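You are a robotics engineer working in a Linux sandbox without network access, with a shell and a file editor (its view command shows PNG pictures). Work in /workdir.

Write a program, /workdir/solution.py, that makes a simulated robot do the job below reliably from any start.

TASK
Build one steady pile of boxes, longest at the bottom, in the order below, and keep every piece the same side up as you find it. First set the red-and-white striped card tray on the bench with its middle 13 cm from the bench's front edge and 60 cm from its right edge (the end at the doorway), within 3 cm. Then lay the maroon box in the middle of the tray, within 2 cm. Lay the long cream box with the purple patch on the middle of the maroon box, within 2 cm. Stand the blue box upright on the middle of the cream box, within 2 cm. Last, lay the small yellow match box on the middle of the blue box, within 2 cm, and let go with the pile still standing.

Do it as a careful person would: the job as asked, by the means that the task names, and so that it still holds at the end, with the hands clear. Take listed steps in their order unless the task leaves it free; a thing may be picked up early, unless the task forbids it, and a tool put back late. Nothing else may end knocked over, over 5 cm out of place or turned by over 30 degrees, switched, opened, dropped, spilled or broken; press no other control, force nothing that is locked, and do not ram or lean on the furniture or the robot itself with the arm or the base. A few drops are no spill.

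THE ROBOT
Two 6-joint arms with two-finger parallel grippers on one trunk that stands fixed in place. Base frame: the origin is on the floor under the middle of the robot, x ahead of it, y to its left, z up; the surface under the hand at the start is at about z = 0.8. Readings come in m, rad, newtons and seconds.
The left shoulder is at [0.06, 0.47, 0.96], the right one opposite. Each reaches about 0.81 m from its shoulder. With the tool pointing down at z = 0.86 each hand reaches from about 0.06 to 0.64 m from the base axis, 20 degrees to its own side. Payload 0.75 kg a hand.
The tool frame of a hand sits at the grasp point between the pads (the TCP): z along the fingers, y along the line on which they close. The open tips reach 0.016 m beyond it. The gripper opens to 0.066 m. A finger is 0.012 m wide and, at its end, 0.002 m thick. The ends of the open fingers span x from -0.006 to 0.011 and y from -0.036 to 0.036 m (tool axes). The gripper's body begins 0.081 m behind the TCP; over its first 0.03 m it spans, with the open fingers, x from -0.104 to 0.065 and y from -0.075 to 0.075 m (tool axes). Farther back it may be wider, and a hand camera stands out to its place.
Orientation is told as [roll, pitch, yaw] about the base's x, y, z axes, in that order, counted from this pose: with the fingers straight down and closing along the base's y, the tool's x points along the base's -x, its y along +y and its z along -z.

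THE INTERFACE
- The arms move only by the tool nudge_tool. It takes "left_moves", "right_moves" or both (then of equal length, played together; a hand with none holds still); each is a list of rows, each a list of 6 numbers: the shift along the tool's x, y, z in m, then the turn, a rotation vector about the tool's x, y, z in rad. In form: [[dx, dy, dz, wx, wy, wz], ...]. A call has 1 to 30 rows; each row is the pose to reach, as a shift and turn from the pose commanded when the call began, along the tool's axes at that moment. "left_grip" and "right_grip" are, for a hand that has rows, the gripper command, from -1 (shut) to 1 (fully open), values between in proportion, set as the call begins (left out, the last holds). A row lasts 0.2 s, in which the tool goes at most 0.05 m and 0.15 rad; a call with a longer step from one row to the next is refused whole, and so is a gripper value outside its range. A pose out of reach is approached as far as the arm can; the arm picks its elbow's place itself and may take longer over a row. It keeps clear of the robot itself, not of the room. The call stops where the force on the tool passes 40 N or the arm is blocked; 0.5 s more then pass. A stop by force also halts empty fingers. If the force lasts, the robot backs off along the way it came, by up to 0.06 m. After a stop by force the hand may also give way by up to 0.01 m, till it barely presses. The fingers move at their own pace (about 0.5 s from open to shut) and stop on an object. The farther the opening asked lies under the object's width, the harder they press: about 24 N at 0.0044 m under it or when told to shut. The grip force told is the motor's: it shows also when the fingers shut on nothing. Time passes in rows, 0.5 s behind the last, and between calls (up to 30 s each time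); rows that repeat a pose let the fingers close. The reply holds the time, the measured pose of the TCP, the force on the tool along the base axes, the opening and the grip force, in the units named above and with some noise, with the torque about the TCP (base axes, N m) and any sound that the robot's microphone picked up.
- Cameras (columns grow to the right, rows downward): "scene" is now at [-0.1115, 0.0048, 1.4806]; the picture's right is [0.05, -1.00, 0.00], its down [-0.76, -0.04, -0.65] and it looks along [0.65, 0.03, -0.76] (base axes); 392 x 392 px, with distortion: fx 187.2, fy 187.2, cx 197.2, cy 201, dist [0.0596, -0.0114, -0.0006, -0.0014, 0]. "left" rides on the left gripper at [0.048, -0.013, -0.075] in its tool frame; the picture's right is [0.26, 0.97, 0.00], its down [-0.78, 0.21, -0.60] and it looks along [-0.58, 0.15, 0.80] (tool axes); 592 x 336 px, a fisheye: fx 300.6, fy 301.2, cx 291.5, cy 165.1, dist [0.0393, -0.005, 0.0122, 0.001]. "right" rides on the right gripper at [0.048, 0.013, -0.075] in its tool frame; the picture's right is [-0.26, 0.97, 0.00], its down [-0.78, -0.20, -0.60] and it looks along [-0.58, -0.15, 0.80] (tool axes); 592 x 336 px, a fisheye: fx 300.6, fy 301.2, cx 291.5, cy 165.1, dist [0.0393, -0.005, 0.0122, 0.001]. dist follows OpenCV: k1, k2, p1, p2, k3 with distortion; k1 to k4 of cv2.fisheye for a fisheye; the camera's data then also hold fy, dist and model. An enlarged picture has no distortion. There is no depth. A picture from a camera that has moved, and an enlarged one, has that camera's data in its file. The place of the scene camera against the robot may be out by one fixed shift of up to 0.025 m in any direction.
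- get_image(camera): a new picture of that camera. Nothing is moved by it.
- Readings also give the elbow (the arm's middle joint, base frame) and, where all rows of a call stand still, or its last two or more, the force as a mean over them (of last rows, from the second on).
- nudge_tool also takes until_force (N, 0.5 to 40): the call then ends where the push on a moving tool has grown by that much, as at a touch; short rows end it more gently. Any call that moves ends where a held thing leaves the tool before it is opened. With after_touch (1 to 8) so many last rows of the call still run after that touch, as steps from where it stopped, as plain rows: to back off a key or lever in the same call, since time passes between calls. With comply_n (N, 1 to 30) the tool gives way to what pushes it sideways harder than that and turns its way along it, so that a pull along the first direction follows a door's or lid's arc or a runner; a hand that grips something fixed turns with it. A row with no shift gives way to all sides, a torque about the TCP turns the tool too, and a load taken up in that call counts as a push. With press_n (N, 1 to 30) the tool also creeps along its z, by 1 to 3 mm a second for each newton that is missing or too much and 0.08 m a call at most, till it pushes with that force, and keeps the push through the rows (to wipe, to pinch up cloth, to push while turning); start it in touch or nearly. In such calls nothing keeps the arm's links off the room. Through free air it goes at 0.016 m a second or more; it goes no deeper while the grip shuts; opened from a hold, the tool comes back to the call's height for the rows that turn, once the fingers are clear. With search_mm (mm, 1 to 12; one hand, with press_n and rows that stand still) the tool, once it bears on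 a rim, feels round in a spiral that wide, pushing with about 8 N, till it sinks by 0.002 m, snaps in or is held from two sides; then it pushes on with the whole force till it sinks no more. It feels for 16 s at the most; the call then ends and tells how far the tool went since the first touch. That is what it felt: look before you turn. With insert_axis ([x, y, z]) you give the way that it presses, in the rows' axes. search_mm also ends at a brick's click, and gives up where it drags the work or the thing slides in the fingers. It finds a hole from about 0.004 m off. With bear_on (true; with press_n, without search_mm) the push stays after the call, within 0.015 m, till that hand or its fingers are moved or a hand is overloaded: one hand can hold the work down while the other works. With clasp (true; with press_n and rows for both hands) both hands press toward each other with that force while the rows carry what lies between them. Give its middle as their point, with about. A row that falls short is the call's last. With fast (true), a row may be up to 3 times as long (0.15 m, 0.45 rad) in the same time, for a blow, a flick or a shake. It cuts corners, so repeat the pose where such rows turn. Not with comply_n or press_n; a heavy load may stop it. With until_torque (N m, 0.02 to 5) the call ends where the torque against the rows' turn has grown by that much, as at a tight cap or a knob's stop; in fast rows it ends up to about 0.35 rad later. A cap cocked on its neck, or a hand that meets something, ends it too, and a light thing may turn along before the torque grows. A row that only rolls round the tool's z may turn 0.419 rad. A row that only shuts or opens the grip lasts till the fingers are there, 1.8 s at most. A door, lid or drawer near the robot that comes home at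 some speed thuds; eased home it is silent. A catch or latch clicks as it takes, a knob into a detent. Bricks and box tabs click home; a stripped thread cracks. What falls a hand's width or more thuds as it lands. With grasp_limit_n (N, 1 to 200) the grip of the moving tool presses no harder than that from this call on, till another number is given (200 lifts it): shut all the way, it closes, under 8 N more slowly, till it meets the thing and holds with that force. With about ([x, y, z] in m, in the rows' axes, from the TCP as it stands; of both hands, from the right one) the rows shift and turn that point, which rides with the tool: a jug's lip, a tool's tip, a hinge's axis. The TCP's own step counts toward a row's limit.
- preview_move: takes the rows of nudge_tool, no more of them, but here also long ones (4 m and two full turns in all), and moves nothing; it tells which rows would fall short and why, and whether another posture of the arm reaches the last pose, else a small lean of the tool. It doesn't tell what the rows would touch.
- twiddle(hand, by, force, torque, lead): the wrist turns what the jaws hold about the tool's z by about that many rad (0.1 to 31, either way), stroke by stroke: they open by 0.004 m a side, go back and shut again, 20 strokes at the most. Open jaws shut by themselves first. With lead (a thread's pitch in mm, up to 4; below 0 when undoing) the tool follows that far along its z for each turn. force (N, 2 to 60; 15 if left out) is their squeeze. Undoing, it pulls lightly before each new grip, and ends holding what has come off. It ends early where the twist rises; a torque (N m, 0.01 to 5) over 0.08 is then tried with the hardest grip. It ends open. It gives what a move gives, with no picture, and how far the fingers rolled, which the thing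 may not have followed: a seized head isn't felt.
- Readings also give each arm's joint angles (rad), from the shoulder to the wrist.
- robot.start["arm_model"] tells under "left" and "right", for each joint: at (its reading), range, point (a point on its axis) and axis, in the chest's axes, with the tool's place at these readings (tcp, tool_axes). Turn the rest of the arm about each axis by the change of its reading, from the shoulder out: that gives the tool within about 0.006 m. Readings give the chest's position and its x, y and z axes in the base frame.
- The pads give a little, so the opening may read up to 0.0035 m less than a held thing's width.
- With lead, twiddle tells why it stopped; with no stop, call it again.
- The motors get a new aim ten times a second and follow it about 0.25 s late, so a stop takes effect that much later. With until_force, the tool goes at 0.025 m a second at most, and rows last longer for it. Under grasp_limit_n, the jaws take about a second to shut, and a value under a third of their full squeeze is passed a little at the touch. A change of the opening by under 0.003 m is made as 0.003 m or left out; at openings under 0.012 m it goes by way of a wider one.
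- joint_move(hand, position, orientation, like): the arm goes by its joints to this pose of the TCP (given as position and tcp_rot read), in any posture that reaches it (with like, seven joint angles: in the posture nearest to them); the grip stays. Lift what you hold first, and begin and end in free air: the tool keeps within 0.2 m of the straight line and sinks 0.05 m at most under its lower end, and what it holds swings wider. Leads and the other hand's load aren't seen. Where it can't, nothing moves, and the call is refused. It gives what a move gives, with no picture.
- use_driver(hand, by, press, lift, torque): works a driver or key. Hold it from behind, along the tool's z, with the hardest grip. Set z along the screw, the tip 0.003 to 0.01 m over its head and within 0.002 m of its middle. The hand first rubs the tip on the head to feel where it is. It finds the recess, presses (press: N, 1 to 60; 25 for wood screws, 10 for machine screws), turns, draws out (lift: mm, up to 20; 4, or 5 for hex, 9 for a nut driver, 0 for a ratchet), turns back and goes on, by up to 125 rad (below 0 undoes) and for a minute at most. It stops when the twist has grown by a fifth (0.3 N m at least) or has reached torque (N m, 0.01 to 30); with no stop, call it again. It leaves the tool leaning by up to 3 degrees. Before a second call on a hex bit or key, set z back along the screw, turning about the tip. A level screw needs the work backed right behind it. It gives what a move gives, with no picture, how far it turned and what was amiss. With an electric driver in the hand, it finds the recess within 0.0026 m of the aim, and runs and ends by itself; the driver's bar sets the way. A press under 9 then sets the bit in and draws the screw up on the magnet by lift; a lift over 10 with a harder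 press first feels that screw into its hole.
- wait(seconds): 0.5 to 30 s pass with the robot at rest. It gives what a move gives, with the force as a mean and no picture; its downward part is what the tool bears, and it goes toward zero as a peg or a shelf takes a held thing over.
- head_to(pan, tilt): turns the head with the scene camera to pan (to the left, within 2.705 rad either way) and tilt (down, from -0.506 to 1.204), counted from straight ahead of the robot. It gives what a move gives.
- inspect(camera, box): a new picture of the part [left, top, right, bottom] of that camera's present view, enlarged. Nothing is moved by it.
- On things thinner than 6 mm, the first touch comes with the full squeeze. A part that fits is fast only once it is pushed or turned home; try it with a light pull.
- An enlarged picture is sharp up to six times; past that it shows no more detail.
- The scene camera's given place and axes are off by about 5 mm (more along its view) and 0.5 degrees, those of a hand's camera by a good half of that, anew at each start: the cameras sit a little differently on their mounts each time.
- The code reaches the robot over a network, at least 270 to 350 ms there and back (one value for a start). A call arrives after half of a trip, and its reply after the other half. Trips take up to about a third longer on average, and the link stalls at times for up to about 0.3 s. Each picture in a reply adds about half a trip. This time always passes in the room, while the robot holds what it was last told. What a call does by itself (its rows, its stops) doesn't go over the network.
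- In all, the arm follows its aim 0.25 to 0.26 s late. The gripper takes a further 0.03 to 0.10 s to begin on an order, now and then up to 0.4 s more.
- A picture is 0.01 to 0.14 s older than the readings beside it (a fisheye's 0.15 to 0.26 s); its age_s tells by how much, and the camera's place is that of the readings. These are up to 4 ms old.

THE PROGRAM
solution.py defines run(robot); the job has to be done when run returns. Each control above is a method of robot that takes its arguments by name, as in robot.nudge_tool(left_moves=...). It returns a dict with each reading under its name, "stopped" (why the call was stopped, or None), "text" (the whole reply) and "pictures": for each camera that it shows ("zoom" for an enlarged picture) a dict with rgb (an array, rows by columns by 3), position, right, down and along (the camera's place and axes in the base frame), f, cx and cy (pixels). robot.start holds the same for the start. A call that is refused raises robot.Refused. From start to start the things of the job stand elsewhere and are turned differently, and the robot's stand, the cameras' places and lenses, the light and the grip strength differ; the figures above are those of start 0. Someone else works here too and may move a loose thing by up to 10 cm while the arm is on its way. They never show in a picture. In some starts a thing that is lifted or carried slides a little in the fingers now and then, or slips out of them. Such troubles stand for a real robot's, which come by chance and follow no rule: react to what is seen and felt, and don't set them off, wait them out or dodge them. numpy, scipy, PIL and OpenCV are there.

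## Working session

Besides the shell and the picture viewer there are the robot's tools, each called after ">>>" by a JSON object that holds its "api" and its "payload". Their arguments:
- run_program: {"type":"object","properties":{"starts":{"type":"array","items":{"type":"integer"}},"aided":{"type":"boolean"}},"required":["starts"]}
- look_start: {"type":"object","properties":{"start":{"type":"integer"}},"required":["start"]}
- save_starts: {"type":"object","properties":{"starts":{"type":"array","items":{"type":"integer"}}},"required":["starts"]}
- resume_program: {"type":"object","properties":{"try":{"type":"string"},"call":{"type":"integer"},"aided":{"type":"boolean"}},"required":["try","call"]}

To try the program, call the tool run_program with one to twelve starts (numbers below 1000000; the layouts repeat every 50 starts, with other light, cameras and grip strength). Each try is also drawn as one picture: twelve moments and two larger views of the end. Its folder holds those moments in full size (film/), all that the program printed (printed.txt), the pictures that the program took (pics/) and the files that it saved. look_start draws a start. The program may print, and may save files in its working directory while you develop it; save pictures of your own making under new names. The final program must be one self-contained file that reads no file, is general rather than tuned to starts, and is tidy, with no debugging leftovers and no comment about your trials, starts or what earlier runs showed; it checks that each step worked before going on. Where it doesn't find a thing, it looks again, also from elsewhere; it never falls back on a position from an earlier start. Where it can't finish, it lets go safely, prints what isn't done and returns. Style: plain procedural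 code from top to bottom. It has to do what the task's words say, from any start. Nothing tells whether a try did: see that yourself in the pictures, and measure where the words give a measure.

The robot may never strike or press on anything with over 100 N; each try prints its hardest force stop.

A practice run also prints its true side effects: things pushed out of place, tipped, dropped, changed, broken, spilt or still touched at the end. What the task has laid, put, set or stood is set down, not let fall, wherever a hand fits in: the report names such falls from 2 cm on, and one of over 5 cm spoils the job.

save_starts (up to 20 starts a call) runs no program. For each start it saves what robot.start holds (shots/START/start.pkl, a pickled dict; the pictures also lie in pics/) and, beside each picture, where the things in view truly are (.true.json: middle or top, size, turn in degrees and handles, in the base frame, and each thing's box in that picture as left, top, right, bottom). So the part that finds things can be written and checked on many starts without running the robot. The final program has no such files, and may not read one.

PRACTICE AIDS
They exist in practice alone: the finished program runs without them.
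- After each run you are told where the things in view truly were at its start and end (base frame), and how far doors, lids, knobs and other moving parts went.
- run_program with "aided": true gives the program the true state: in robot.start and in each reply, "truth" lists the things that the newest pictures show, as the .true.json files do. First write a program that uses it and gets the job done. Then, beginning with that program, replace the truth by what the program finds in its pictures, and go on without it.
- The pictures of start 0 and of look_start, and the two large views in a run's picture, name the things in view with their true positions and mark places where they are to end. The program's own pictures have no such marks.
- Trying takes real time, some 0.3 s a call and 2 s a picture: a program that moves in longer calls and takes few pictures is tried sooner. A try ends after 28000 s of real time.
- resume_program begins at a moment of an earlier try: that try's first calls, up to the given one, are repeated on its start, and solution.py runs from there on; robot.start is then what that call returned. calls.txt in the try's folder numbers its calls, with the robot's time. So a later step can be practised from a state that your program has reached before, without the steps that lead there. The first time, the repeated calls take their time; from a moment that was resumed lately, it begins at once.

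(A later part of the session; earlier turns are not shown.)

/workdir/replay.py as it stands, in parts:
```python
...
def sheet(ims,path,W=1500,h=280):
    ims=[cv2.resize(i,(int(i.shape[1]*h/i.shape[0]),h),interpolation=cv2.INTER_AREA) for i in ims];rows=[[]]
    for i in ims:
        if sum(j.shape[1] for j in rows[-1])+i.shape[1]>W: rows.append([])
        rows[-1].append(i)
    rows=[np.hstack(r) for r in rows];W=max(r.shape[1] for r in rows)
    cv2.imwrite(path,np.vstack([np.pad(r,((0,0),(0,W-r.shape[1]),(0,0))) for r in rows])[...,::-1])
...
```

>>> {"api": "run_program", "payload": {"starts": [30,31,32,33,34,35,36,37,38,39]}}

```text
start 30: the program ran to its end; ended at 522 s after 312 calls; force stops 0; side effects: none; picture: runs/021_start30/film.png
truly, at the start (base frame, m): striped card tray middle [0.438, 0.275, 0.81], turned 0.0 degrees; bench front strip top [0.41, 0.03, 0.8], turned -90.0 degrees; maroon fuse box middle [0.497, -0.262, 0.82], turned -90.0 degrees; striped card tray top [0.438, 0.275, 0.802], turned 0.0 degrees; gasket shellac box middle [0.395, -0.189, 0.818], turned -90.0 degrees; blue spark plug box middle [0.492, 0.089, 0.844], turned 3.0 degrees; yellow match box middle [0.34, -0.002, 0.807], turned 22.0 degrees; black knurled idle screw middle [0.657, -0.181, 0.912], turned 168.0 degrees; teal solenoid coil middle [0.595, -0.252, 0.825], turned -125.0 degrees; thread tape spool middle [0.595, -0.14, 0.813], turned -80.0 degrees; hex key middle [0.575, -0.381, 0.807], turned -88.0 degrees; knurled coil nut middle [0.655, -0.31, 0.811], turned -90.0 degrees; green screwdriver middle [0.612, -0.466, 0.817], turned -107.0 degrees; black-lidded gas reducer middle [0.733, -0.168, 0.857], turned 168.0 degrees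; floral cloth middle [0.718, 0.178, 0.804], its own corners [[0.534, 0.384, 0.801], [0.549, -0.03, 0.801], [0.893, -0.03, 0.801], [0.877, 0.394, 0.801]], 84% lying open
truly, at the end (base frame, m): striped card tray middle [0.413, -0.002, 0.81], turned -90.0 degrees; bench front strip top [0.41, 0.03, 0.8], turned -90.0 degrees; maroon fuse box middle [0.415, -0.002, 0.824], turned -90.0 degrees; striped card tray top [0.413, -0.002, 0.802], turned -90.0 degrees; gasket shellac box middle [0.416, 0.0, 0.862], turned -90.0 degrees; blue spark plug box middle [0.415, -0.001, 0.924], turned -1.0 degrees; yellow match box middle [0.415, -0.001, 0.975], turned 164.0 degrees; hex key middle [0.575, -0.381, 0.807], turned -88.0 degrees; green screwdriver middle [0.612, -0.466, 0.817], turned -107.0 degrees; teal solenoid coil middle [0.595, -0.252, 0.825], turned -125.0 degrees; cotton waste wad middle [0.622, 0.508, 0.82]
truly, parts that move: probe rod slides from -85 (shut) to 0 (open) mm: -0 at the start, -0 to -0 on the way, -0 at the end; vice jaw slides from 0 (shut) to 80 (open) mm: 0 at the start, 0 to 0 on the way, 0 at the end
The pile is built and the hands are clear.

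start 31: the program ran to its end; ended at 517 s after 338 calls; force stops 0; side effects: none; picture: runs/021_start31/film.png
truly, at the start (base frame, m): striped card tray middle [0.362, 0.205, 0.81], turned 0.0 degrees; bench front strip top [0.41, -0.02, 0.8], turned -90.0 degrees; maroon fuse box middle [0.461, -0.352, 0.82], turned -90.0 degrees; striped card tray top [0.362, 0.205, 0.802], turned 0.0 degrees; gasket shellac box middle [0.338, -0.357, 0.818], turned -90.0 degrees; blue spark plug box middle [0.371, -0.01, 0.844], turned -90.0 degrees; yellow match box middle [0.306, -0.028, 0.807], turned 6.0 degrees; hex key middle [0.575, -0.431, 0.807], turned -88.0 degrees; teal solenoid coil middle [0.595, -0.302, 0.825], turned -125.0 degrees; green screwdriver middle [0.612, -0.516, 0.817], turned -107.0 degrees; knurled coil nut middle [0.655, -0.36, 0.811], turned -90.0 degrees; thread tape spool middle [0.595, -0.19, 0.813], turned -80.0 degrees; 19 mm spanner middle [0.705, -0.488, 0.809], turned -87.0 degrees; black-lidded gas reducer middle [0.733, -0.218, 0.857], turned 168.0 degrees
truly, at the end (base frame, m): striped card tray middle [0.411, -0.051, 0.81], turned -90.0 degrees; bench front strip top [0.41, -0.02, 0.8], turned -90.0 degrees; maroon fuse box middle [0.416, -0.05, 0.824], turned -90.0 degrees; striped card tray top [0.411, -0.051, 0.802], turned -90.0 degrees; gasket shellac box middle [0.415, -0.048, 0.862], turned -90.0 degrees; blue spark plug box middle [0.417, -0.048, 0.924], turned -73.0 degrees; yellow match box middle [0.418, -0.048, 0.975], turned 77.0 degrees; hex key middle [0.575, -0.431, 0.807], turned -88.0 degrees; teal solenoid coil middle [0.595, -0.302, 0.825], turned -125.0 degrees; cotton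 waste wad middle [0.622, 0.458, 0.82]; green screwdriver middle [0.612, -0.516, 0.817], turned -107.0 degrees; black knurled idle screw middle [0.657, -0.231, 0.912], turned 168.0 degrees
truly, parts that move: probe rod slides from -85 (shut) to 0 (open) mm: -0 at the start, -0 to -0 on the way, -0 at the end; vice jaw slides from 0 (shut) to 80 (open) mm: 0 at the start, 0 to 0 on the way, 0 at the end; vice screw bar turns from 0 (shut) to 200 (open) degrees: 0 at the start, 0 to 0 on the way, 0 at the end
The pile is built and the hands are clear.

start 32: the program ran to its end; ended at 516 s after 315 calls; force stops 0; side effects: none; picture: runs/021_start32/film.png
truly, at the start (base frame, m): striped card tray middle [0.43, 0.404, 0.81], turned 0.0 degrees; bench front strip top [0.41, 0.08, 0.8], turned -90.0 degrees; maroon fuse box middle [0.434, -0.202, 0.82], turned -90.0 degrees; striped card tray top [0.43, 0.404, 0.802], turned 0.0 degrees; gasket shellac box middle [0.293, -0.219, 0.818], turned -90.0 degrees; blue spark plug box middle [0.395, 0.099, 0.844], turned 26.0 degrees; yellow match box middle [0.315, 0.139, 0.807], turned 50.0 degrees; thread tape spool middle [0.595, -0.09, 0.813], turned -80.0 degrees; black knurled idle screw middle [0.657, -0.13, 0.912], turned 168.0 degrees; teal solenoid coil middle [0.595, -0.202, 0.825], turned -125.0 degrees; hex key middle [0.575, -0.331, 0.807], turned -88.0 degrees
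truly, at the end (base frame, m): striped card tray middle [0.408, 0.047, 0.81], turned -90.0 degrees; bench front strip top [0.41, 0.08, 0.8], turned -90.0 degrees; maroon fuse box middle [0.408, 0.046, 0.824], turned -90.0 degrees; striped card tray top [0.408, 0.047, 0.802], turned -90.0 degrees; gasket shellac box middle [0.408, 0.047, 0.862], turned -90.0 degrees; blue spark plug box middle [0.409, 0.045, 0.924], turned 0.0 degrees; yellow match box middle [0.409, 0.046, 0.975], turned 15.0 degrees; hex key middle [0.575, -0.331, 0.807], turned -88.0 degrees; green screwdriver middle [0.612, -0.416, 0.817], turned -107.0 degrees
truly, parts that move: probe rod slides from -85 (shut) to 0 (open) mm: -0 at the start, -0 to -0 on the way, -0 at the end; vice jaw slides from 0 (shut) to 80 (open) mm: 0 at the start, 0 to 0 on the way, 0 at the end; vice screw bar turns from 0 (shut) to 200 (open) degrees: 0 at the start, 0 to 0 on the way, 0 at the end; red test key slides from 0 (shut) to 4 (open) mm: -0 at the start, -0 to -0 on the way, -0 at the end
The pile is built and the hands are clear.

start 33: the program ran to its end; ended at 496 s after 307 calls; force stops 0; side effects: none; picture: runs/021_start33/film.png
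truly, at the start (base frame, m): striped card tray middle [0.33, 0.37, 0.81], turned 0.0 degrees; bench front strip top [0.36, 0.03, 0.8], turned -90.0 degrees; maroon fuse box middle [0.349, -0.189, 0.82], turned -90.0 degrees; striped card tray top [0.33, 0.37, 0.802], turned 0.0 degrees; gasket shellac box middle [0.275, -0.284, 0.818], turned -90.0 degrees; blue spark plug box middle [0.332, 0.003, 0.844], turned 81.0 degrees; yellow match box middle [0.299, 0.073, 0.807], turned -116.0 degrees; black knurled idle screw middle [0.607, -0.18, 0.912], turned 168.0 degrees; teal solenoid coil middle [0.545, -0.252, 0.825], turned -125.0 degrees; hex key middle [0.525, -0.381, 0.807], turned -88.0 degrees; thread tape spool middle [0.545, -0.14, 0.813], turned -80.0 degrees; knurled coil nut middle [0.605, -0.31, 0.811], turned -90.0 degrees; green screwdriver middle [0.562, -0.466, 0.817], turned -107.0 degrees; black-lidded gas reducer middle [0.683, -0.167, 0.857], turned 168.0 degrees; 19 mm spanner middle [0.655, -0.437, 0.809], turned -87.0 degrees
truly, at the end (base frame, m): striped card tray middle [0.359, 0.003, 0.81], turned -90.0 degrees; bench front strip top [0.36, 0.03, 0.8], turned -90.0 degrees; maroon fuse box middle [0.36, 0.003, 0.824], turned -90.0 degrees; striped card tray top [0.359, 0.003, 0.802], turned -90.0 degrees; gasket shellac box middle [0.362, 0.005, 0.862], turned -90.0 degrees; blue spark plug box middle [0.359, 0.005, 0.924], turned 91.0 degrees; yellow match box middle [0.359, 0.005, 0.975], turned -90.0 degrees; hex key middle [0.525, -0.381, 0.807], turned -88.0 degrees; cotton waste wad middle [0.572, 0.508, 0.82]; green screwdriver middle [0.562, -0.466, 0.817], turned -107.0 degrees; teal solenoid coil middle [0.545, -0.252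, 0.825], turned -125.0 degrees; black knurled idle screw middle [0.607, -0.18, 0.912], turned 168.0 degrees; knurled coil nut middle [0.605, -0.31, 0.811], turned -90.0 degrees
The pile is built and the hands are clear.

start 34: the program ran to its end; ended at 520 s after 334 calls; force stops 0; side effects: none; picture: runs/021_start34/film.png
truly, at the start (base frame, m): striped card tray middle [0.388, 0.201, 0.81], turned 0.0 degrees; bench front strip top [0.41, -0.02, 0.8], turned -90.0 degrees; maroon fuse box middle [0.501, -0.297, 0.82], turned -90.0 degrees; striped card tray top [0.388, 0.201, 0.802], turned 0.0 degrees; gasket shellac box middle [0.35, -0.333, 0.818], turned -90.0 degrees; blue spark plug box middle [0.389, 0.057, 0.844], turned -103.0 degrees; yellow match box middle [0.305, -0.004, 0.807], turned -20.0 degrees; thread tape spool middle [0.595, -0.19, 0.813], turned -80.0 degrees; black knurled idle screw middle [0.657, -0.23, 0.912], turned 168.0 degrees; floral cloth middle [0.718, 0.128, 0.804], its own corners [[0.534, 0.334, 0.801], [0.549, -0.08, 0.801], [0.893, -0.08, 0.801], [0.877, 0.344, 0.801]], 84% lying open; teal solenoid coil middle [0.595, -0.302, 0.825], turned -125.0 degrees
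truly, at the end (base frame, m): striped card tray middle [0.409, -0.047, 0.81], turned -90.0 degrees; bench front strip top [0.41, -0.02, 0.8], turned -90.0 degrees; maroon fuse box middle [0.409, -0.045, 0.824], turned -90.0 degrees; striped card tray top [0.409, -0.047, 0.802], turned -90.0 degrees; gasket shellac box middle [0.41, -0.044, 0.862], turned -90.0 degrees; blue spark plug box middle [0.409, -0.044, 0.924], turned -165.0 degrees; yellow match box middle [0.408, -0.044, 0.975], turned 0.0 degrees; hex key middle [0.575, -0.431, 0.807], turned -88.0 degrees; teal solenoid coil middle [0.595, -0.302, 0.825], turned -125.0 degrees; cotton waste wad middle [0.622, 0.458, 0.82]; green screwdriver middle [0.612, -0.516, 0.817], turned -107.0 degrees; black knurled idle screw middle [0.657, -0.23, 0.912], turned 168.0 degrees
truly, parts that move: probe rod slides from -85 (shut) to 0 (open) mm: -0 at the start, -0 to -0 on the way, -0 at the end; vice jaw slides from 0 (shut) to 80 (open) mm: 0 at the start, 0 to 0 on the way, 0 at the end
The pile is built and the hands are clear.

start 35: the program ran to its end; ended at 507 s after 315 calls; force stops 0; side effects: none; picture: runs/021_start35/film.png
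truly, at the start (base frame, m): striped card tray middle [0.356, 0.269, 0.81], turned 0.0 degrees; bench front strip top [0.36, 0.03, 0.8], turned -90.0 degrees; maroon fuse box middle [0.38, -0.208, 0.82], turned -90.0 degrees; striped card tray top [0.356, 0.269, 0.802], turned 0.0 degrees; gasket shellac box middle [0.272, -0.168, 0.818], turned -90.0 degrees; blue spark plug box middle [0.41, 0.08, 0.844], turned -45.0 degrees; yellow match box middle [0.293, 0.17, 0.807], turned -163.0 degrees; black knurled idle screw middle [0.607, -0.18, 0.912], turned 168.0 degrees; thread tape spool middle [0.545, -0.14, 0.813], turned -80.0 degrees; teal solenoid coil middle [0.545, -0.252, 0.825], turned -125.0 degrees; floral cloth middle [0.668, 0.178, 0.804], its own corners [[0.484, 0.384, 0.801], [0.499, -0.03, 0.801], [0.843, -0.03, 0.801], [0.827, 0.394, 0.801]], 84% lying open; hex key middle [0.525, -0.381, 0.807], turned -88.0 degrees; knurled coil nut middle [0.605, -0.31, 0.811], turned -90.0 degrees; black-lidded gas reducer middle [0.683, -0.167, 0.857], turned 168.0 degrees
truly, at the end (base frame, m): striped card tray middle [0.358, -0.002, 0.81], turned -90.0 degrees; bench front strip top [0.36, 0.03, 0.8], turned -90.0 degrees; maroon fuse box middle [0.36, -0.002, 0.824], turned -91.0 degrees; striped card tray top [0.358, -0.002, 0.802], turned -90.0 degrees; gasket shellac box middle [0.359, -0.003, 0.862], turned -91.0 degrees; blue spark plug box middle [0.359, -0.005, 0.924], turned -91.0 degrees; yellow match box middle [0.36, -0.006, 0.975], turned -90.0 degrees; hex key middle [0.525, -0.381, 0.807], turned -88.0 degrees; green screwdriver middle [0.562, -0.466, 0.817], turned -107.0 degrees; cotton waste wad middle [0.572, 0.508, 0.82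]; teal solenoid coil middle [0.545, -0.252, 0.825], turned -125.0 degrees; knurled coil nut middle [0.605, -0.31, 0.811], turned -90.0 degrees
truly, parts that move: probe rod slides from -85 (shut) to 0 (open) mm: -0 at the start, -0 to -0 on the way, -0 at the end; vice jaw slides from 0 (shut) to 80 (open) mm: 0 at the start, 0 to 0 on the way, 0 at the end; red test key slides from 0 (shut) to 4 (open) mm: -0 at the start, -0 to -0 on the way, -0 at the end
The pile is built and the hands are clear.

start 36: the program ran to its end; ended at 497 s after 317 calls; force stops 0; side effects: none; picture: runs/021_start36/film.png
truly, at the start (base frame, m): striped card tray middle [0.38, 0.198, 0.81], turned 0.0 degrees; bench front strip top [0.41, -0.02, 0.8], turned -90.0 degrees; maroon fuse box middle [0.516, -0.267, 0.82], turned -90.0 degrees; striped card tray top [0.38, 0.198, 0.802], turned 0.0 degrees; gasket shellac box middle [0.345, -0.324, 0.818], turned -90.0 degrees; blue spark plug box middle [0.398, -0.064, 0.844], turned -30.0 degrees; yellow match box middle [0.371, 0.035, 0.807], turned -43.0 degrees; black knurled idle screw middle [0.657, -0.23, 0.912], turned 168.0 degrees; teal solenoid coil middle [0.595, -0.302, 0.825], turned -125.0 degrees; hex key middle [0.575, -0.431, 0.807], turned -88.0 degrees; thread tape spool middle [0.595, -0.19, 0.813], turned -80.0 degrees; knurled coil nut middle [0.655, -0.36, 0.811], turned -90.0 degrees; green screwdriver middle [0.612, -0.516, 0.817], turned -107.0 degrees; black-lidded gas reducer middle [0.733, -0.217, 0.857], turned 168.0 degrees; 19 mm spanner middle [0.705, -0.487, 0.809], turned -87.0 degrees
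truly, at the end (base frame, m): striped card tray middle [0.403, -0.046, 0.81], turned -89.0 degrees; bench front strip top [0.41, -0.02, 0.8], turned -90.0 degrees; maroon fuse box middle [0.404, -0.046, 0.824], turned -90.0 degrees; striped card tray top [0.403, -0.046, 0.802], turned -89.0 degrees; gasket shellac box middle [0.405, -0.044, 0.862], turned -90.0 degrees; blue spark plug box middle [0.406, -0.044, 0.924], turned 1.0 degrees; yellow match box middle [0.405, -0.044, 0.975], turned 0.0 degrees; hex key middle [0.575, -0.431, 0.807], turned -88.0 degrees; teal solenoid coil middle [0.595, -0.302, 0.825], turned -125.0 degrees; cotton waste wad middle [0.622, 0.458, 0.82]; green screwdriver middle [0.612, -0.516, 0.817], turned -107.0 degrees; black knurled idle screw middle [0.657, -0.23, 0.912], turned 168.0 degrees
The pile is built and the hands are clear.

start 37: the program ran to its end; ended at 553 s after 363 calls; force stops 0; side effects: none; picture: runs/021_start37/film.png
truly, at the start (base frame, m): striped card tray middle [0.425, 0.372, 0.81], turned 0.0 degrees; bench front strip top [0.41, 0.03, 0.8], turned -90.0 degrees; maroon fuse box middle [0.508, -0.259, 0.82], turned -90.0 degrees; striped card tray top [0.425, 0.372, 0.802], turned 0.0 degrees; gasket shellac box middle [0.398, -0.175, 0.818], turned -90.0 degrees; blue spark plug box middle [0.466, -0.016, 0.844], turned 113.0 degrees; yellow match box middle [0.339, -0.024, 0.807], turned -79.0 degrees; black knurled idle screw middle [0.657, -0.181, 0.912], turned 168.0 degrees; teal solenoid coil middle [0.595, -0.252, 0.825], turned -125.0 degrees; thread tape spool middle [0.595, -0.14, 0.813], turned -80.0 degrees; hex key middle [0.575, -0.381, 0.807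], turned -88.0 degrees; floral cloth middle [0.718, 0.178, 0.804], its own corners [[0.534, 0.384, 0.801], [0.549, -0.03, 0.801], [0.893, -0.03, 0.801], [0.877, 0.394, 0.801]], 84% lying open
truly, at the end (base frame, m): striped card tray middle [0.407, 0.004, 0.81], turned -90.0 degrees; bench front strip top [0.41, 0.03, 0.8], turned -90.0 degrees; maroon fuse box middle [0.407, 0.007, 0.824], turned -90.0 degrees; striped card tray top [0.407, 0.004, 0.802], turned -90.0 degrees; gasket shellac box middle [0.408, 0.008, 0.862], turned -90.0 degrees; blue spark plug box middle [0.406, 0.006, 0.924], turned -179.0 degrees; yellow match box middle [0.407, 0.007, 0.975], turned -104.0 degrees; hex key middle [0.575, -0.381, 0.807], turned -88.0 degrees; green screwdriver middle [0.612, -0.466, 0.817], turned -107.0 degrees; teal solenoid coil middle [0.595, -0.252, 0.825], turned -125.0 degrees; cotton waste wad middle [0.622, 0.508, 0.82]; black knurled idle screw middle [0.657, -0.181, 0.912], turned 168.0 degrees
truly, parts that move: probe rod slides from -85 (shut) to 0 (open) mm: -0 at the start, -0 to -0 on the way, -0 at the end
The pile is built and the hands are clear.

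start 38: the program ran to its end; ended at 494 s after 309 calls; force stops 0; side effects: none; picture: runs/021_start38/film.png
truly, at the start (base frame, m): striped card tray middle [0.398, 0.229, 0.81], turned 0.0 degrees; bench front strip top [0.41, -0.02, 0.8], turned -90.0 degrees; maroon fuse box middle [0.499, -0.27, 0.82], turned -90.0 degrees; striped card tray top [0.398, 0.229, 0.802], turned 0.0 degrees; gasket shellac box middle [0.352, -0.326, 0.818], turned -90.0 degrees; blue spark plug box middle [0.397, -0.063, 0.844], turned 174.0 degrees; yellow match box middle [0.337, 0.057, 0.807], turned 101.0 degrees; teal solenoid coil middle [0.595, -0.302, 0.825], turned -125.0 degrees; black knurled idle screw middle [0.657, -0.23, 0.912], turned 168.0 degrees; hex key middle [0.575, -0.431, 0.807], turned -88.0 degrees; thread tape spool middle [0.595, -0.19, 0.813], turned -80.0 degrees; knurled coil nut middle [0.655, -0.36, 0.811], turned -90.0 degrees; green screwdriver middle [0.612, -0.516, 0.817], turned -107.0 degrees; black-lidded gas reducer middle [0.733, -0.217, 0.857], turned 168.0 degrees; 19 mm spanner middle [0.705, -0.487, 0.809], turned -87.0 degrees; floral cloth middle [0.718, 0.128, 0.804], its own corners [[0.534, 0.334, 0.801], [0.549, -0.08, 0.801], [0.893, -0.08, 0.801], [0.877, 0.344, 0.801]], 84% lying open
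truly, at the end (base frame, m): striped card tray middle [0.409, -0.052, 0.81], turned -91.0 degrees; bench front strip top [0.41, -0.02, 0.8], turned -90.0 degrees; maroon fuse box middle [0.41, -0.051, 0.824], turned -91.0 degrees; striped card tray top [0.409, -0.052, 0.802], turned -91.0 degrees; gasket shellac box middle [0.411, -0.051, 0.862], turned -91.0 degrees; blue spark plug box middle [0.41, -0.05, 0.924], turned -180.0 degrees; yellow match box middle [0.41, -0.049, 0.975], turned 14.0 degrees; hex key middle [0.575, -0.431, 0.807], turned -88.0 degrees; teal solenoid coil middle [0.595, -0.302, 0.825], turned -125.0 degrees; cotton waste wad middle [0.622, 0.458, 0.82]; green screwdriver middle [0.612, -0.516, 0.817], turned -107.0 degrees; black knurled idle screw middle [0.657, -0.23, 0.912], turned 168.0 degrees
truly, parts that move: probe rod slides from -85 (shut) to 0 (open) mm: -0 at the start, -0 to -0 on the way, -0 at the end
The pile is built and the hands are clear.

start 39: the program ran to its end; ended at 546 s after 339 calls; force stops 0; side effects: none; picture: runs/021_start39/film.png
truly, at the start (base frame, m): striped card tray middle [0.362, 0.43, 0.81], turned 0.0 degrees; bench front strip top [0.41, 0.08, 0.8], turned -90.0 degrees; maroon fuse box middle [0.426, -0.155, 0.82], turned -90.0 degrees; striped card tray top [0.362, 0.43, 0.802], turned 0.0 degrees; gasket shellac box middle [0.306, -0.224, 0.818], turned -90.0 degrees; blue spark plug box middle [0.419, 0.091, 0.844], turned 171.0 degrees; yellow match box middle [0.318, 0.033, 0.807], turned -23.0 degrees; black knurled idle screw middle [0.657, -0.131, 0.912], turned 168.0 degrees; teal solenoid coil middle [0.595, -0.202, 0.825], turned -125.0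 degrees; thread tape spool middle [0.595, -0.09, 0.813], turned -80.0 degrees; hex key middle [0.575, -0.331, 0.807], turned -88.0 degrees; knurled coil nut middle [0.655, -0.26, 0.811], turned -90.0 degrees; green screwdriver middle [0.612, -0.416, 0.817], turned -107.0 degrees
truly, at the end (base frame, m): striped card tray middle [0.411, 0.049, 0.81], turned -90.0 degrees; bench front strip top [0.41, 0.08, 0.8], turned -90.0 degrees; maroon fuse box middle [0.411, 0.051, 0.824], turned -91.0 degrees; striped card tray top [0.411, 0.049, 0.802], turned -90.0 degrees; gasket shellac box middle [0.41, 0.051, 0.862], turned -91.0 degrees; blue spark plug box middle [0.409, 0.05, 0.924], turned 90.0 degrees; yellow match box middle [0.409, 0.051, 0.975], turned -75.0 degrees; hex key middle [0.575, -0.331, 0.807], turned -88.0 degrees; green screwdriver middle [0.612, -0.416, 0.817], turned -107.0 degrees
truly, parts that move: vice jaw slides from 0 (shut) to 80 (open) mm: 0 at the start, 0 to 0 on the way, 0 at the end; vice screw bar turns from 0 (shut) to 200 (open) degrees: 0 at the start, 0 to 0 on the way, 0 at the end; probe rod slides from -85 (shut) to 0 (open) mm: -0 at the start, -0 to -0 on the way, -0 at the end; red test key slides from 0 (shut) to 4 (open) mm: -0 at the start, -0 to -0 on the way, -0 at the end; tester mains switch turns from -22 (shut) to 22 (open) degrees: -22 at the start, -22 to -22 on the way, -22 at the end
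The pile is built and the hands are clear.
```

```bash
cd /workdir && ls runs/021_start37 runs/021_start37/film; head -c 900 runs/021_start37/calls.txt; echo; for d in runs/021_start*; do echo $d stops: $(grep -ci "stop\|left the tool\|thud\|heard" $d/calls.txt) shuts: $(grep -c "grip\W*-1" $d/calls.txt) $(cmp $d/solution.py solution.py && echo same); done
python3 - <<'E'
import glob,cv2,numpy as np,os
ims=[]
for d in sorted(glob.glob('runs/021_start*')):
    fs=sorted(glob.glob(d+'/pics/*zoom*.png'),key=lambda f:int(os.path.basename(f).split('_')[0]))
    im=cv2.resize(cv2.imread(fs[-3]),(290,290),interpolation=cv2.INTER_AREA);cv2.putText(im,d[-2:],(4,20),0,.7,(0,255,255),2);ims.append(im)
cv2.imwrite('v/a.png',np.vstack([np.hstack(ims[:5]),np.hstack(ims[5:])]))
E
```

```text
runs/021_start37:
calls.txt
film
film.png
pics
printed.txt
solution.py

runs/021_start37/film:
00_0s.png
01_22s.png
02_52s.png
03_81s.png
04_115s.png
05_146s.png
06_182s.png
07_229s.png
08_289s.png
09_379s.png
10_471s.png
11_553s.png
1 4.6 s nudge_tool
2 4.9 s get_image
3 9.1 s nudge_tool
4 9.3 s get_image
5 11.1 s head_to
6 11.3 s get_image
7 11.8 s inspect
8 12.3 s inspect
9 12.7 s inspect
10 13.2 s inspect
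11 14.5 s inspect
12 15.8 s inspect
13 17.3 s inspect
14 18.7 s inspect
15 19.9 s inspect
16 20.4 s inspect
17 20.9 s inspect
18 21.4 s inspect
19 21.9 s inspect
20 22.3 s inspect
21 22.8 s inspect
22 23.3 s inspect
23 23.8 s inspect
24 24.2 s inspect
25 25.0 s inspect
26 25.5 s inspect
27 25.9 s inspect
28 26.4 s inspect
29 27.4 s inspect
30 28.1 s inspect
31 28.6 s inspect
32 29.2 s inspect
33 29.8 s inspect
34 30.4 s inspect
35 30.9 s inspect
36 31.3 s inspect
37 31.8 s inspect
38 37.7 s nudge_tool
39 38.9 s nudge_tool
40 39.2 s inspect
41 39.8 s get_image
42 44.2 s nudge_tool
43 45.4 s nudge_tool
44 45.8 s get_image
45 47.6 s nudge_tool
46 48.8 s nudge_tool
47 52.0 s nudge_tool
48 53.2 s nudge_tool
49 55.0 s
runs/021_start30 stops: 0 shuts: 0 same
runs/021_start31 stops: 0 shuts: 0 same
runs/021_start32 stops: 0 shuts: 0 same
runs/021_start33 stops: 0 shuts: 0 same
runs/021_start34 stops: 0 shuts: 0 same
runs/021_start35 stops: 0 shuts: 0 same
runs/021_start36 stops: 0 shuts: 0 same
runs/021_start37 stops: 0 shuts: 0 same
runs/021_start38 stops: 0 shuts: 0 same
runs/021_start39 stops: 0 shuts: 0 same
```

View /workdir/v/a.png

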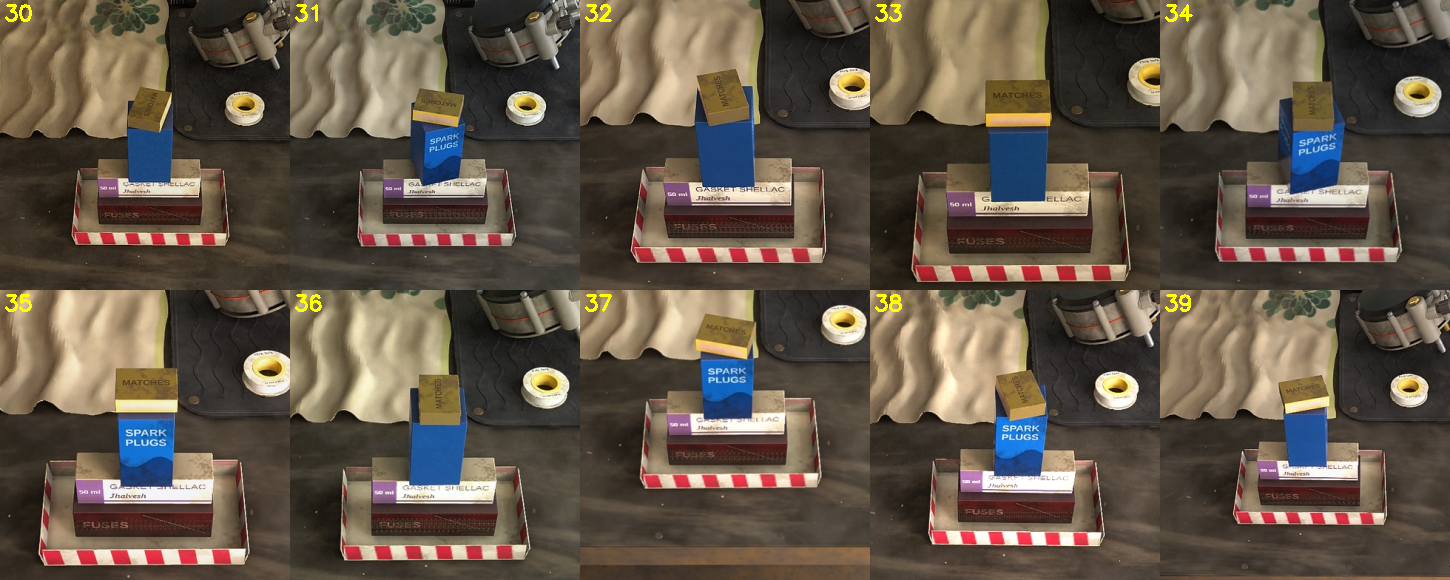

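View /workdir/runs/021_start37/film.png

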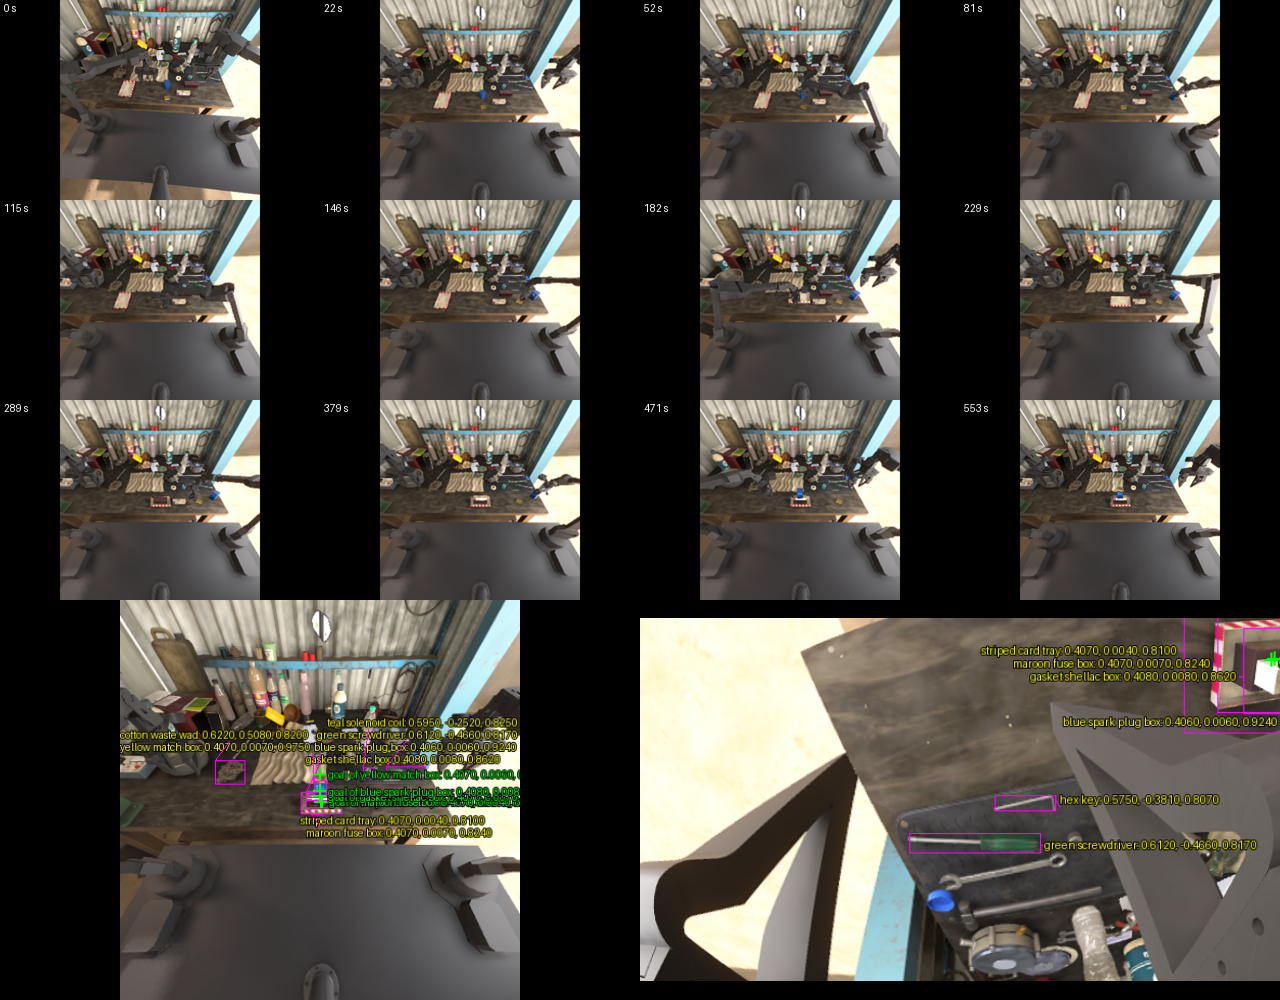

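```bash
cd /workdir && python3 - <<'E'
import glob,re
for d in sorted(glob.glob('runs/021_start*')):
    s=''.join({'nudge_tool':'n','get_image':'g','inspect':'i','head_to':'h'}[l.split()[3]] for l in open(d+'/calls.txt') if len(l.split())>3)
    b=[m.span() for m in re.finditer('i{5,}',s)]
    print(d[-2:],' '.join('[%d]%d:%d'%(x[1]-x[0],x[1],y[0]-x[1]) for x,y in zip(b,b[1:])),'[%d]'%(b[-1][1]-b[-1][0]))
E
ls runs/021_start37/pics | sed -n 100,110p
```

```text
30 [31]37:30 [9]76:30 [5]111:31 [5]147:36 [5]188:40 [5]233:35 [5]273:34 [5]
31 [31]38:32 [9]79:37 [5]121:29 [5]155:5 [10]170:34 [5]209:40 [5]254:36 [5]295:38 [5]
32 [31]37:30 [9]76:32 [5]113:33 [5]151:34 [5]190:37 [5]232:36 [5]273:37 [5]
33 [31]37:31 [9]77:31 [5]113:29 [5]147:34 [5]186:36 [5]227:34 [5]266:36 [5]
34 [31]38:28 [9]75:9 [14]98:29 [5]132:29 [5]166:35 [5]206:38 [5]249:41 [5]295:34 [5]
35 [31]37:28 [9]74:30 [5]109:34 [5]148:36 [5]189:37 [5]231:35 [5]271:39 [5]
36 [31]38:32 [9]79:35 [5]119:31 [5]155:35 [5]195:36 [5]236:36 [5]277:35 [5]
37 [31]37:34 [9]80:36 [5]121:32 [5]158:35 [5]198:44 [5]247:17 [10]274:41 [5]320:38 [5]
38 [31]37:27 [9]73:32 [5]110:28 [5]143:37 [5]185:39 [5]229:35 [5]269:35 [5]
39 [31]37:28 [9]74:11 [14]99:33 [5]137:32 [5]174:34 [5]213:36 [5]254:37 [5]296:38 [5]
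085_zoom.png
086_zoom.json
086_zoom.png
087_zoom.json
087_zoom.png
088_zoom.json
088_zoom.png
089_zoom.json
089_zoom.png
090_zoom.json
090_zoom.png
```

```bash
cd /workdir && python3 - <<'E'
import glob,re,os,cv2,numpy as np
from replay import sheet
ims=[]
for st,a,b in ((31,153,165),(34,74,86),(39,73,87),(37,245,268)):
    d='runs/021_start%d'%st
    calls=[(int(l.split()[0]),l.split()[3]) for l in open(d+'/calls.txt') if len(l.split())>3]
    pc=[k for k,n in calls if n in('get_image','inspect')]
    fs=[f for f in sorted(glob.glob(d+'/pics/*.png'),key=lambda f:int(os.path.basename(f).split('_')[0])) if not os.path.basename(f).startswith('000_')]
    print(st,len(pc),len(fs),''.join(n[0] for k,n in calls if a<=k<=b))
    for k,f in zip(pc,fs):
        if a<=k<=b and ('zoom' not in f or dict(calls)[k-1]!='inspect' and dict(calls)[k+1]!='inspect' ):
            im=cv2.imread(f)[...,::-1].copy();cv2.putText(im,'%d:%d'%(st,k),(4,30),0,1,(255,255,0),2);ims.append(im)
sheet(ims,'v/a.png',h=200)
E
```

```text
31 188 188 iiinninniiiii
34 190 190 iinnigngnnnii
39 190 190 iinnignngnnnnii
37 189 189 iiinigngnnngnginnnnniiii
```

View /workdir/v/a.png

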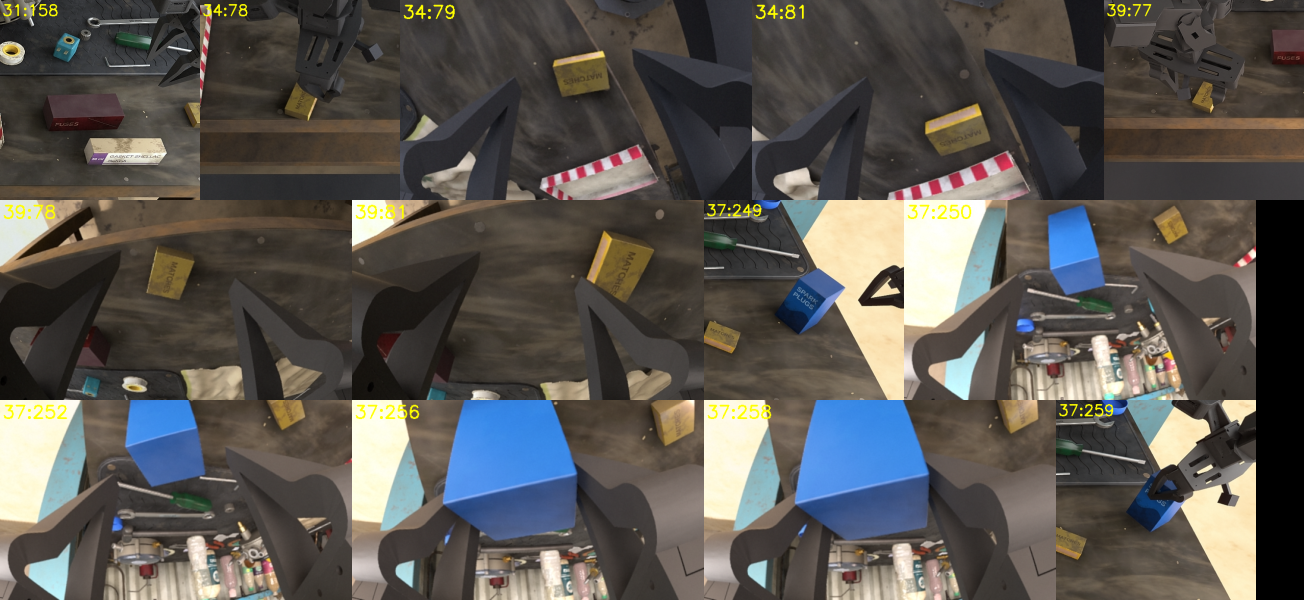

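```bash
cd /workdir && python3 - <<'E'
import glob,re,os,cv2,numpy as np
from replay import sheet
ims=[]
for st,ks in ((37,(245,259,267,274)),(31,(153,158))):
    d='runs/021_start%d'%st
    calls=[(int(l.split()[0]),l.split()[3]) for l in open(d+'/calls.txt') if len(l.split())>3]
    pc=[k for k,n in calls if n in('get_image','inspect')]
    fs=[f for f in sorted(glob.glob(d+'/pics/*.png'),key=lambda f:int(os.path.basename(f).split('_')[0])) if not os.path.basename(f).startswith('000_')]
    for k,f in zip(pc,fs):
        if k in ks:
            im=cv2.imread(f)[...,::-1].copy();cv2.putText(im,'%d:%d'%(st,k),(4,30),0,1,(255,255,0),2);ims.append(im)
sheet(ims,'v/a.png',h=245)
E
sed -n 257,266p runs/021_start37/calls.txt
```

```text
257 379.3 s nudge_tool
258 379.6 s get_image
259 380.1 s inspect
260 384.0 s nudge_tool
261 385.1 s nudge_tool
262 387.2 s nudge_tool
263 391.4 s nudge_tool
264 396.1 s nudge_tool
265 396.4 s inspect
266 397.0 s inspect
```

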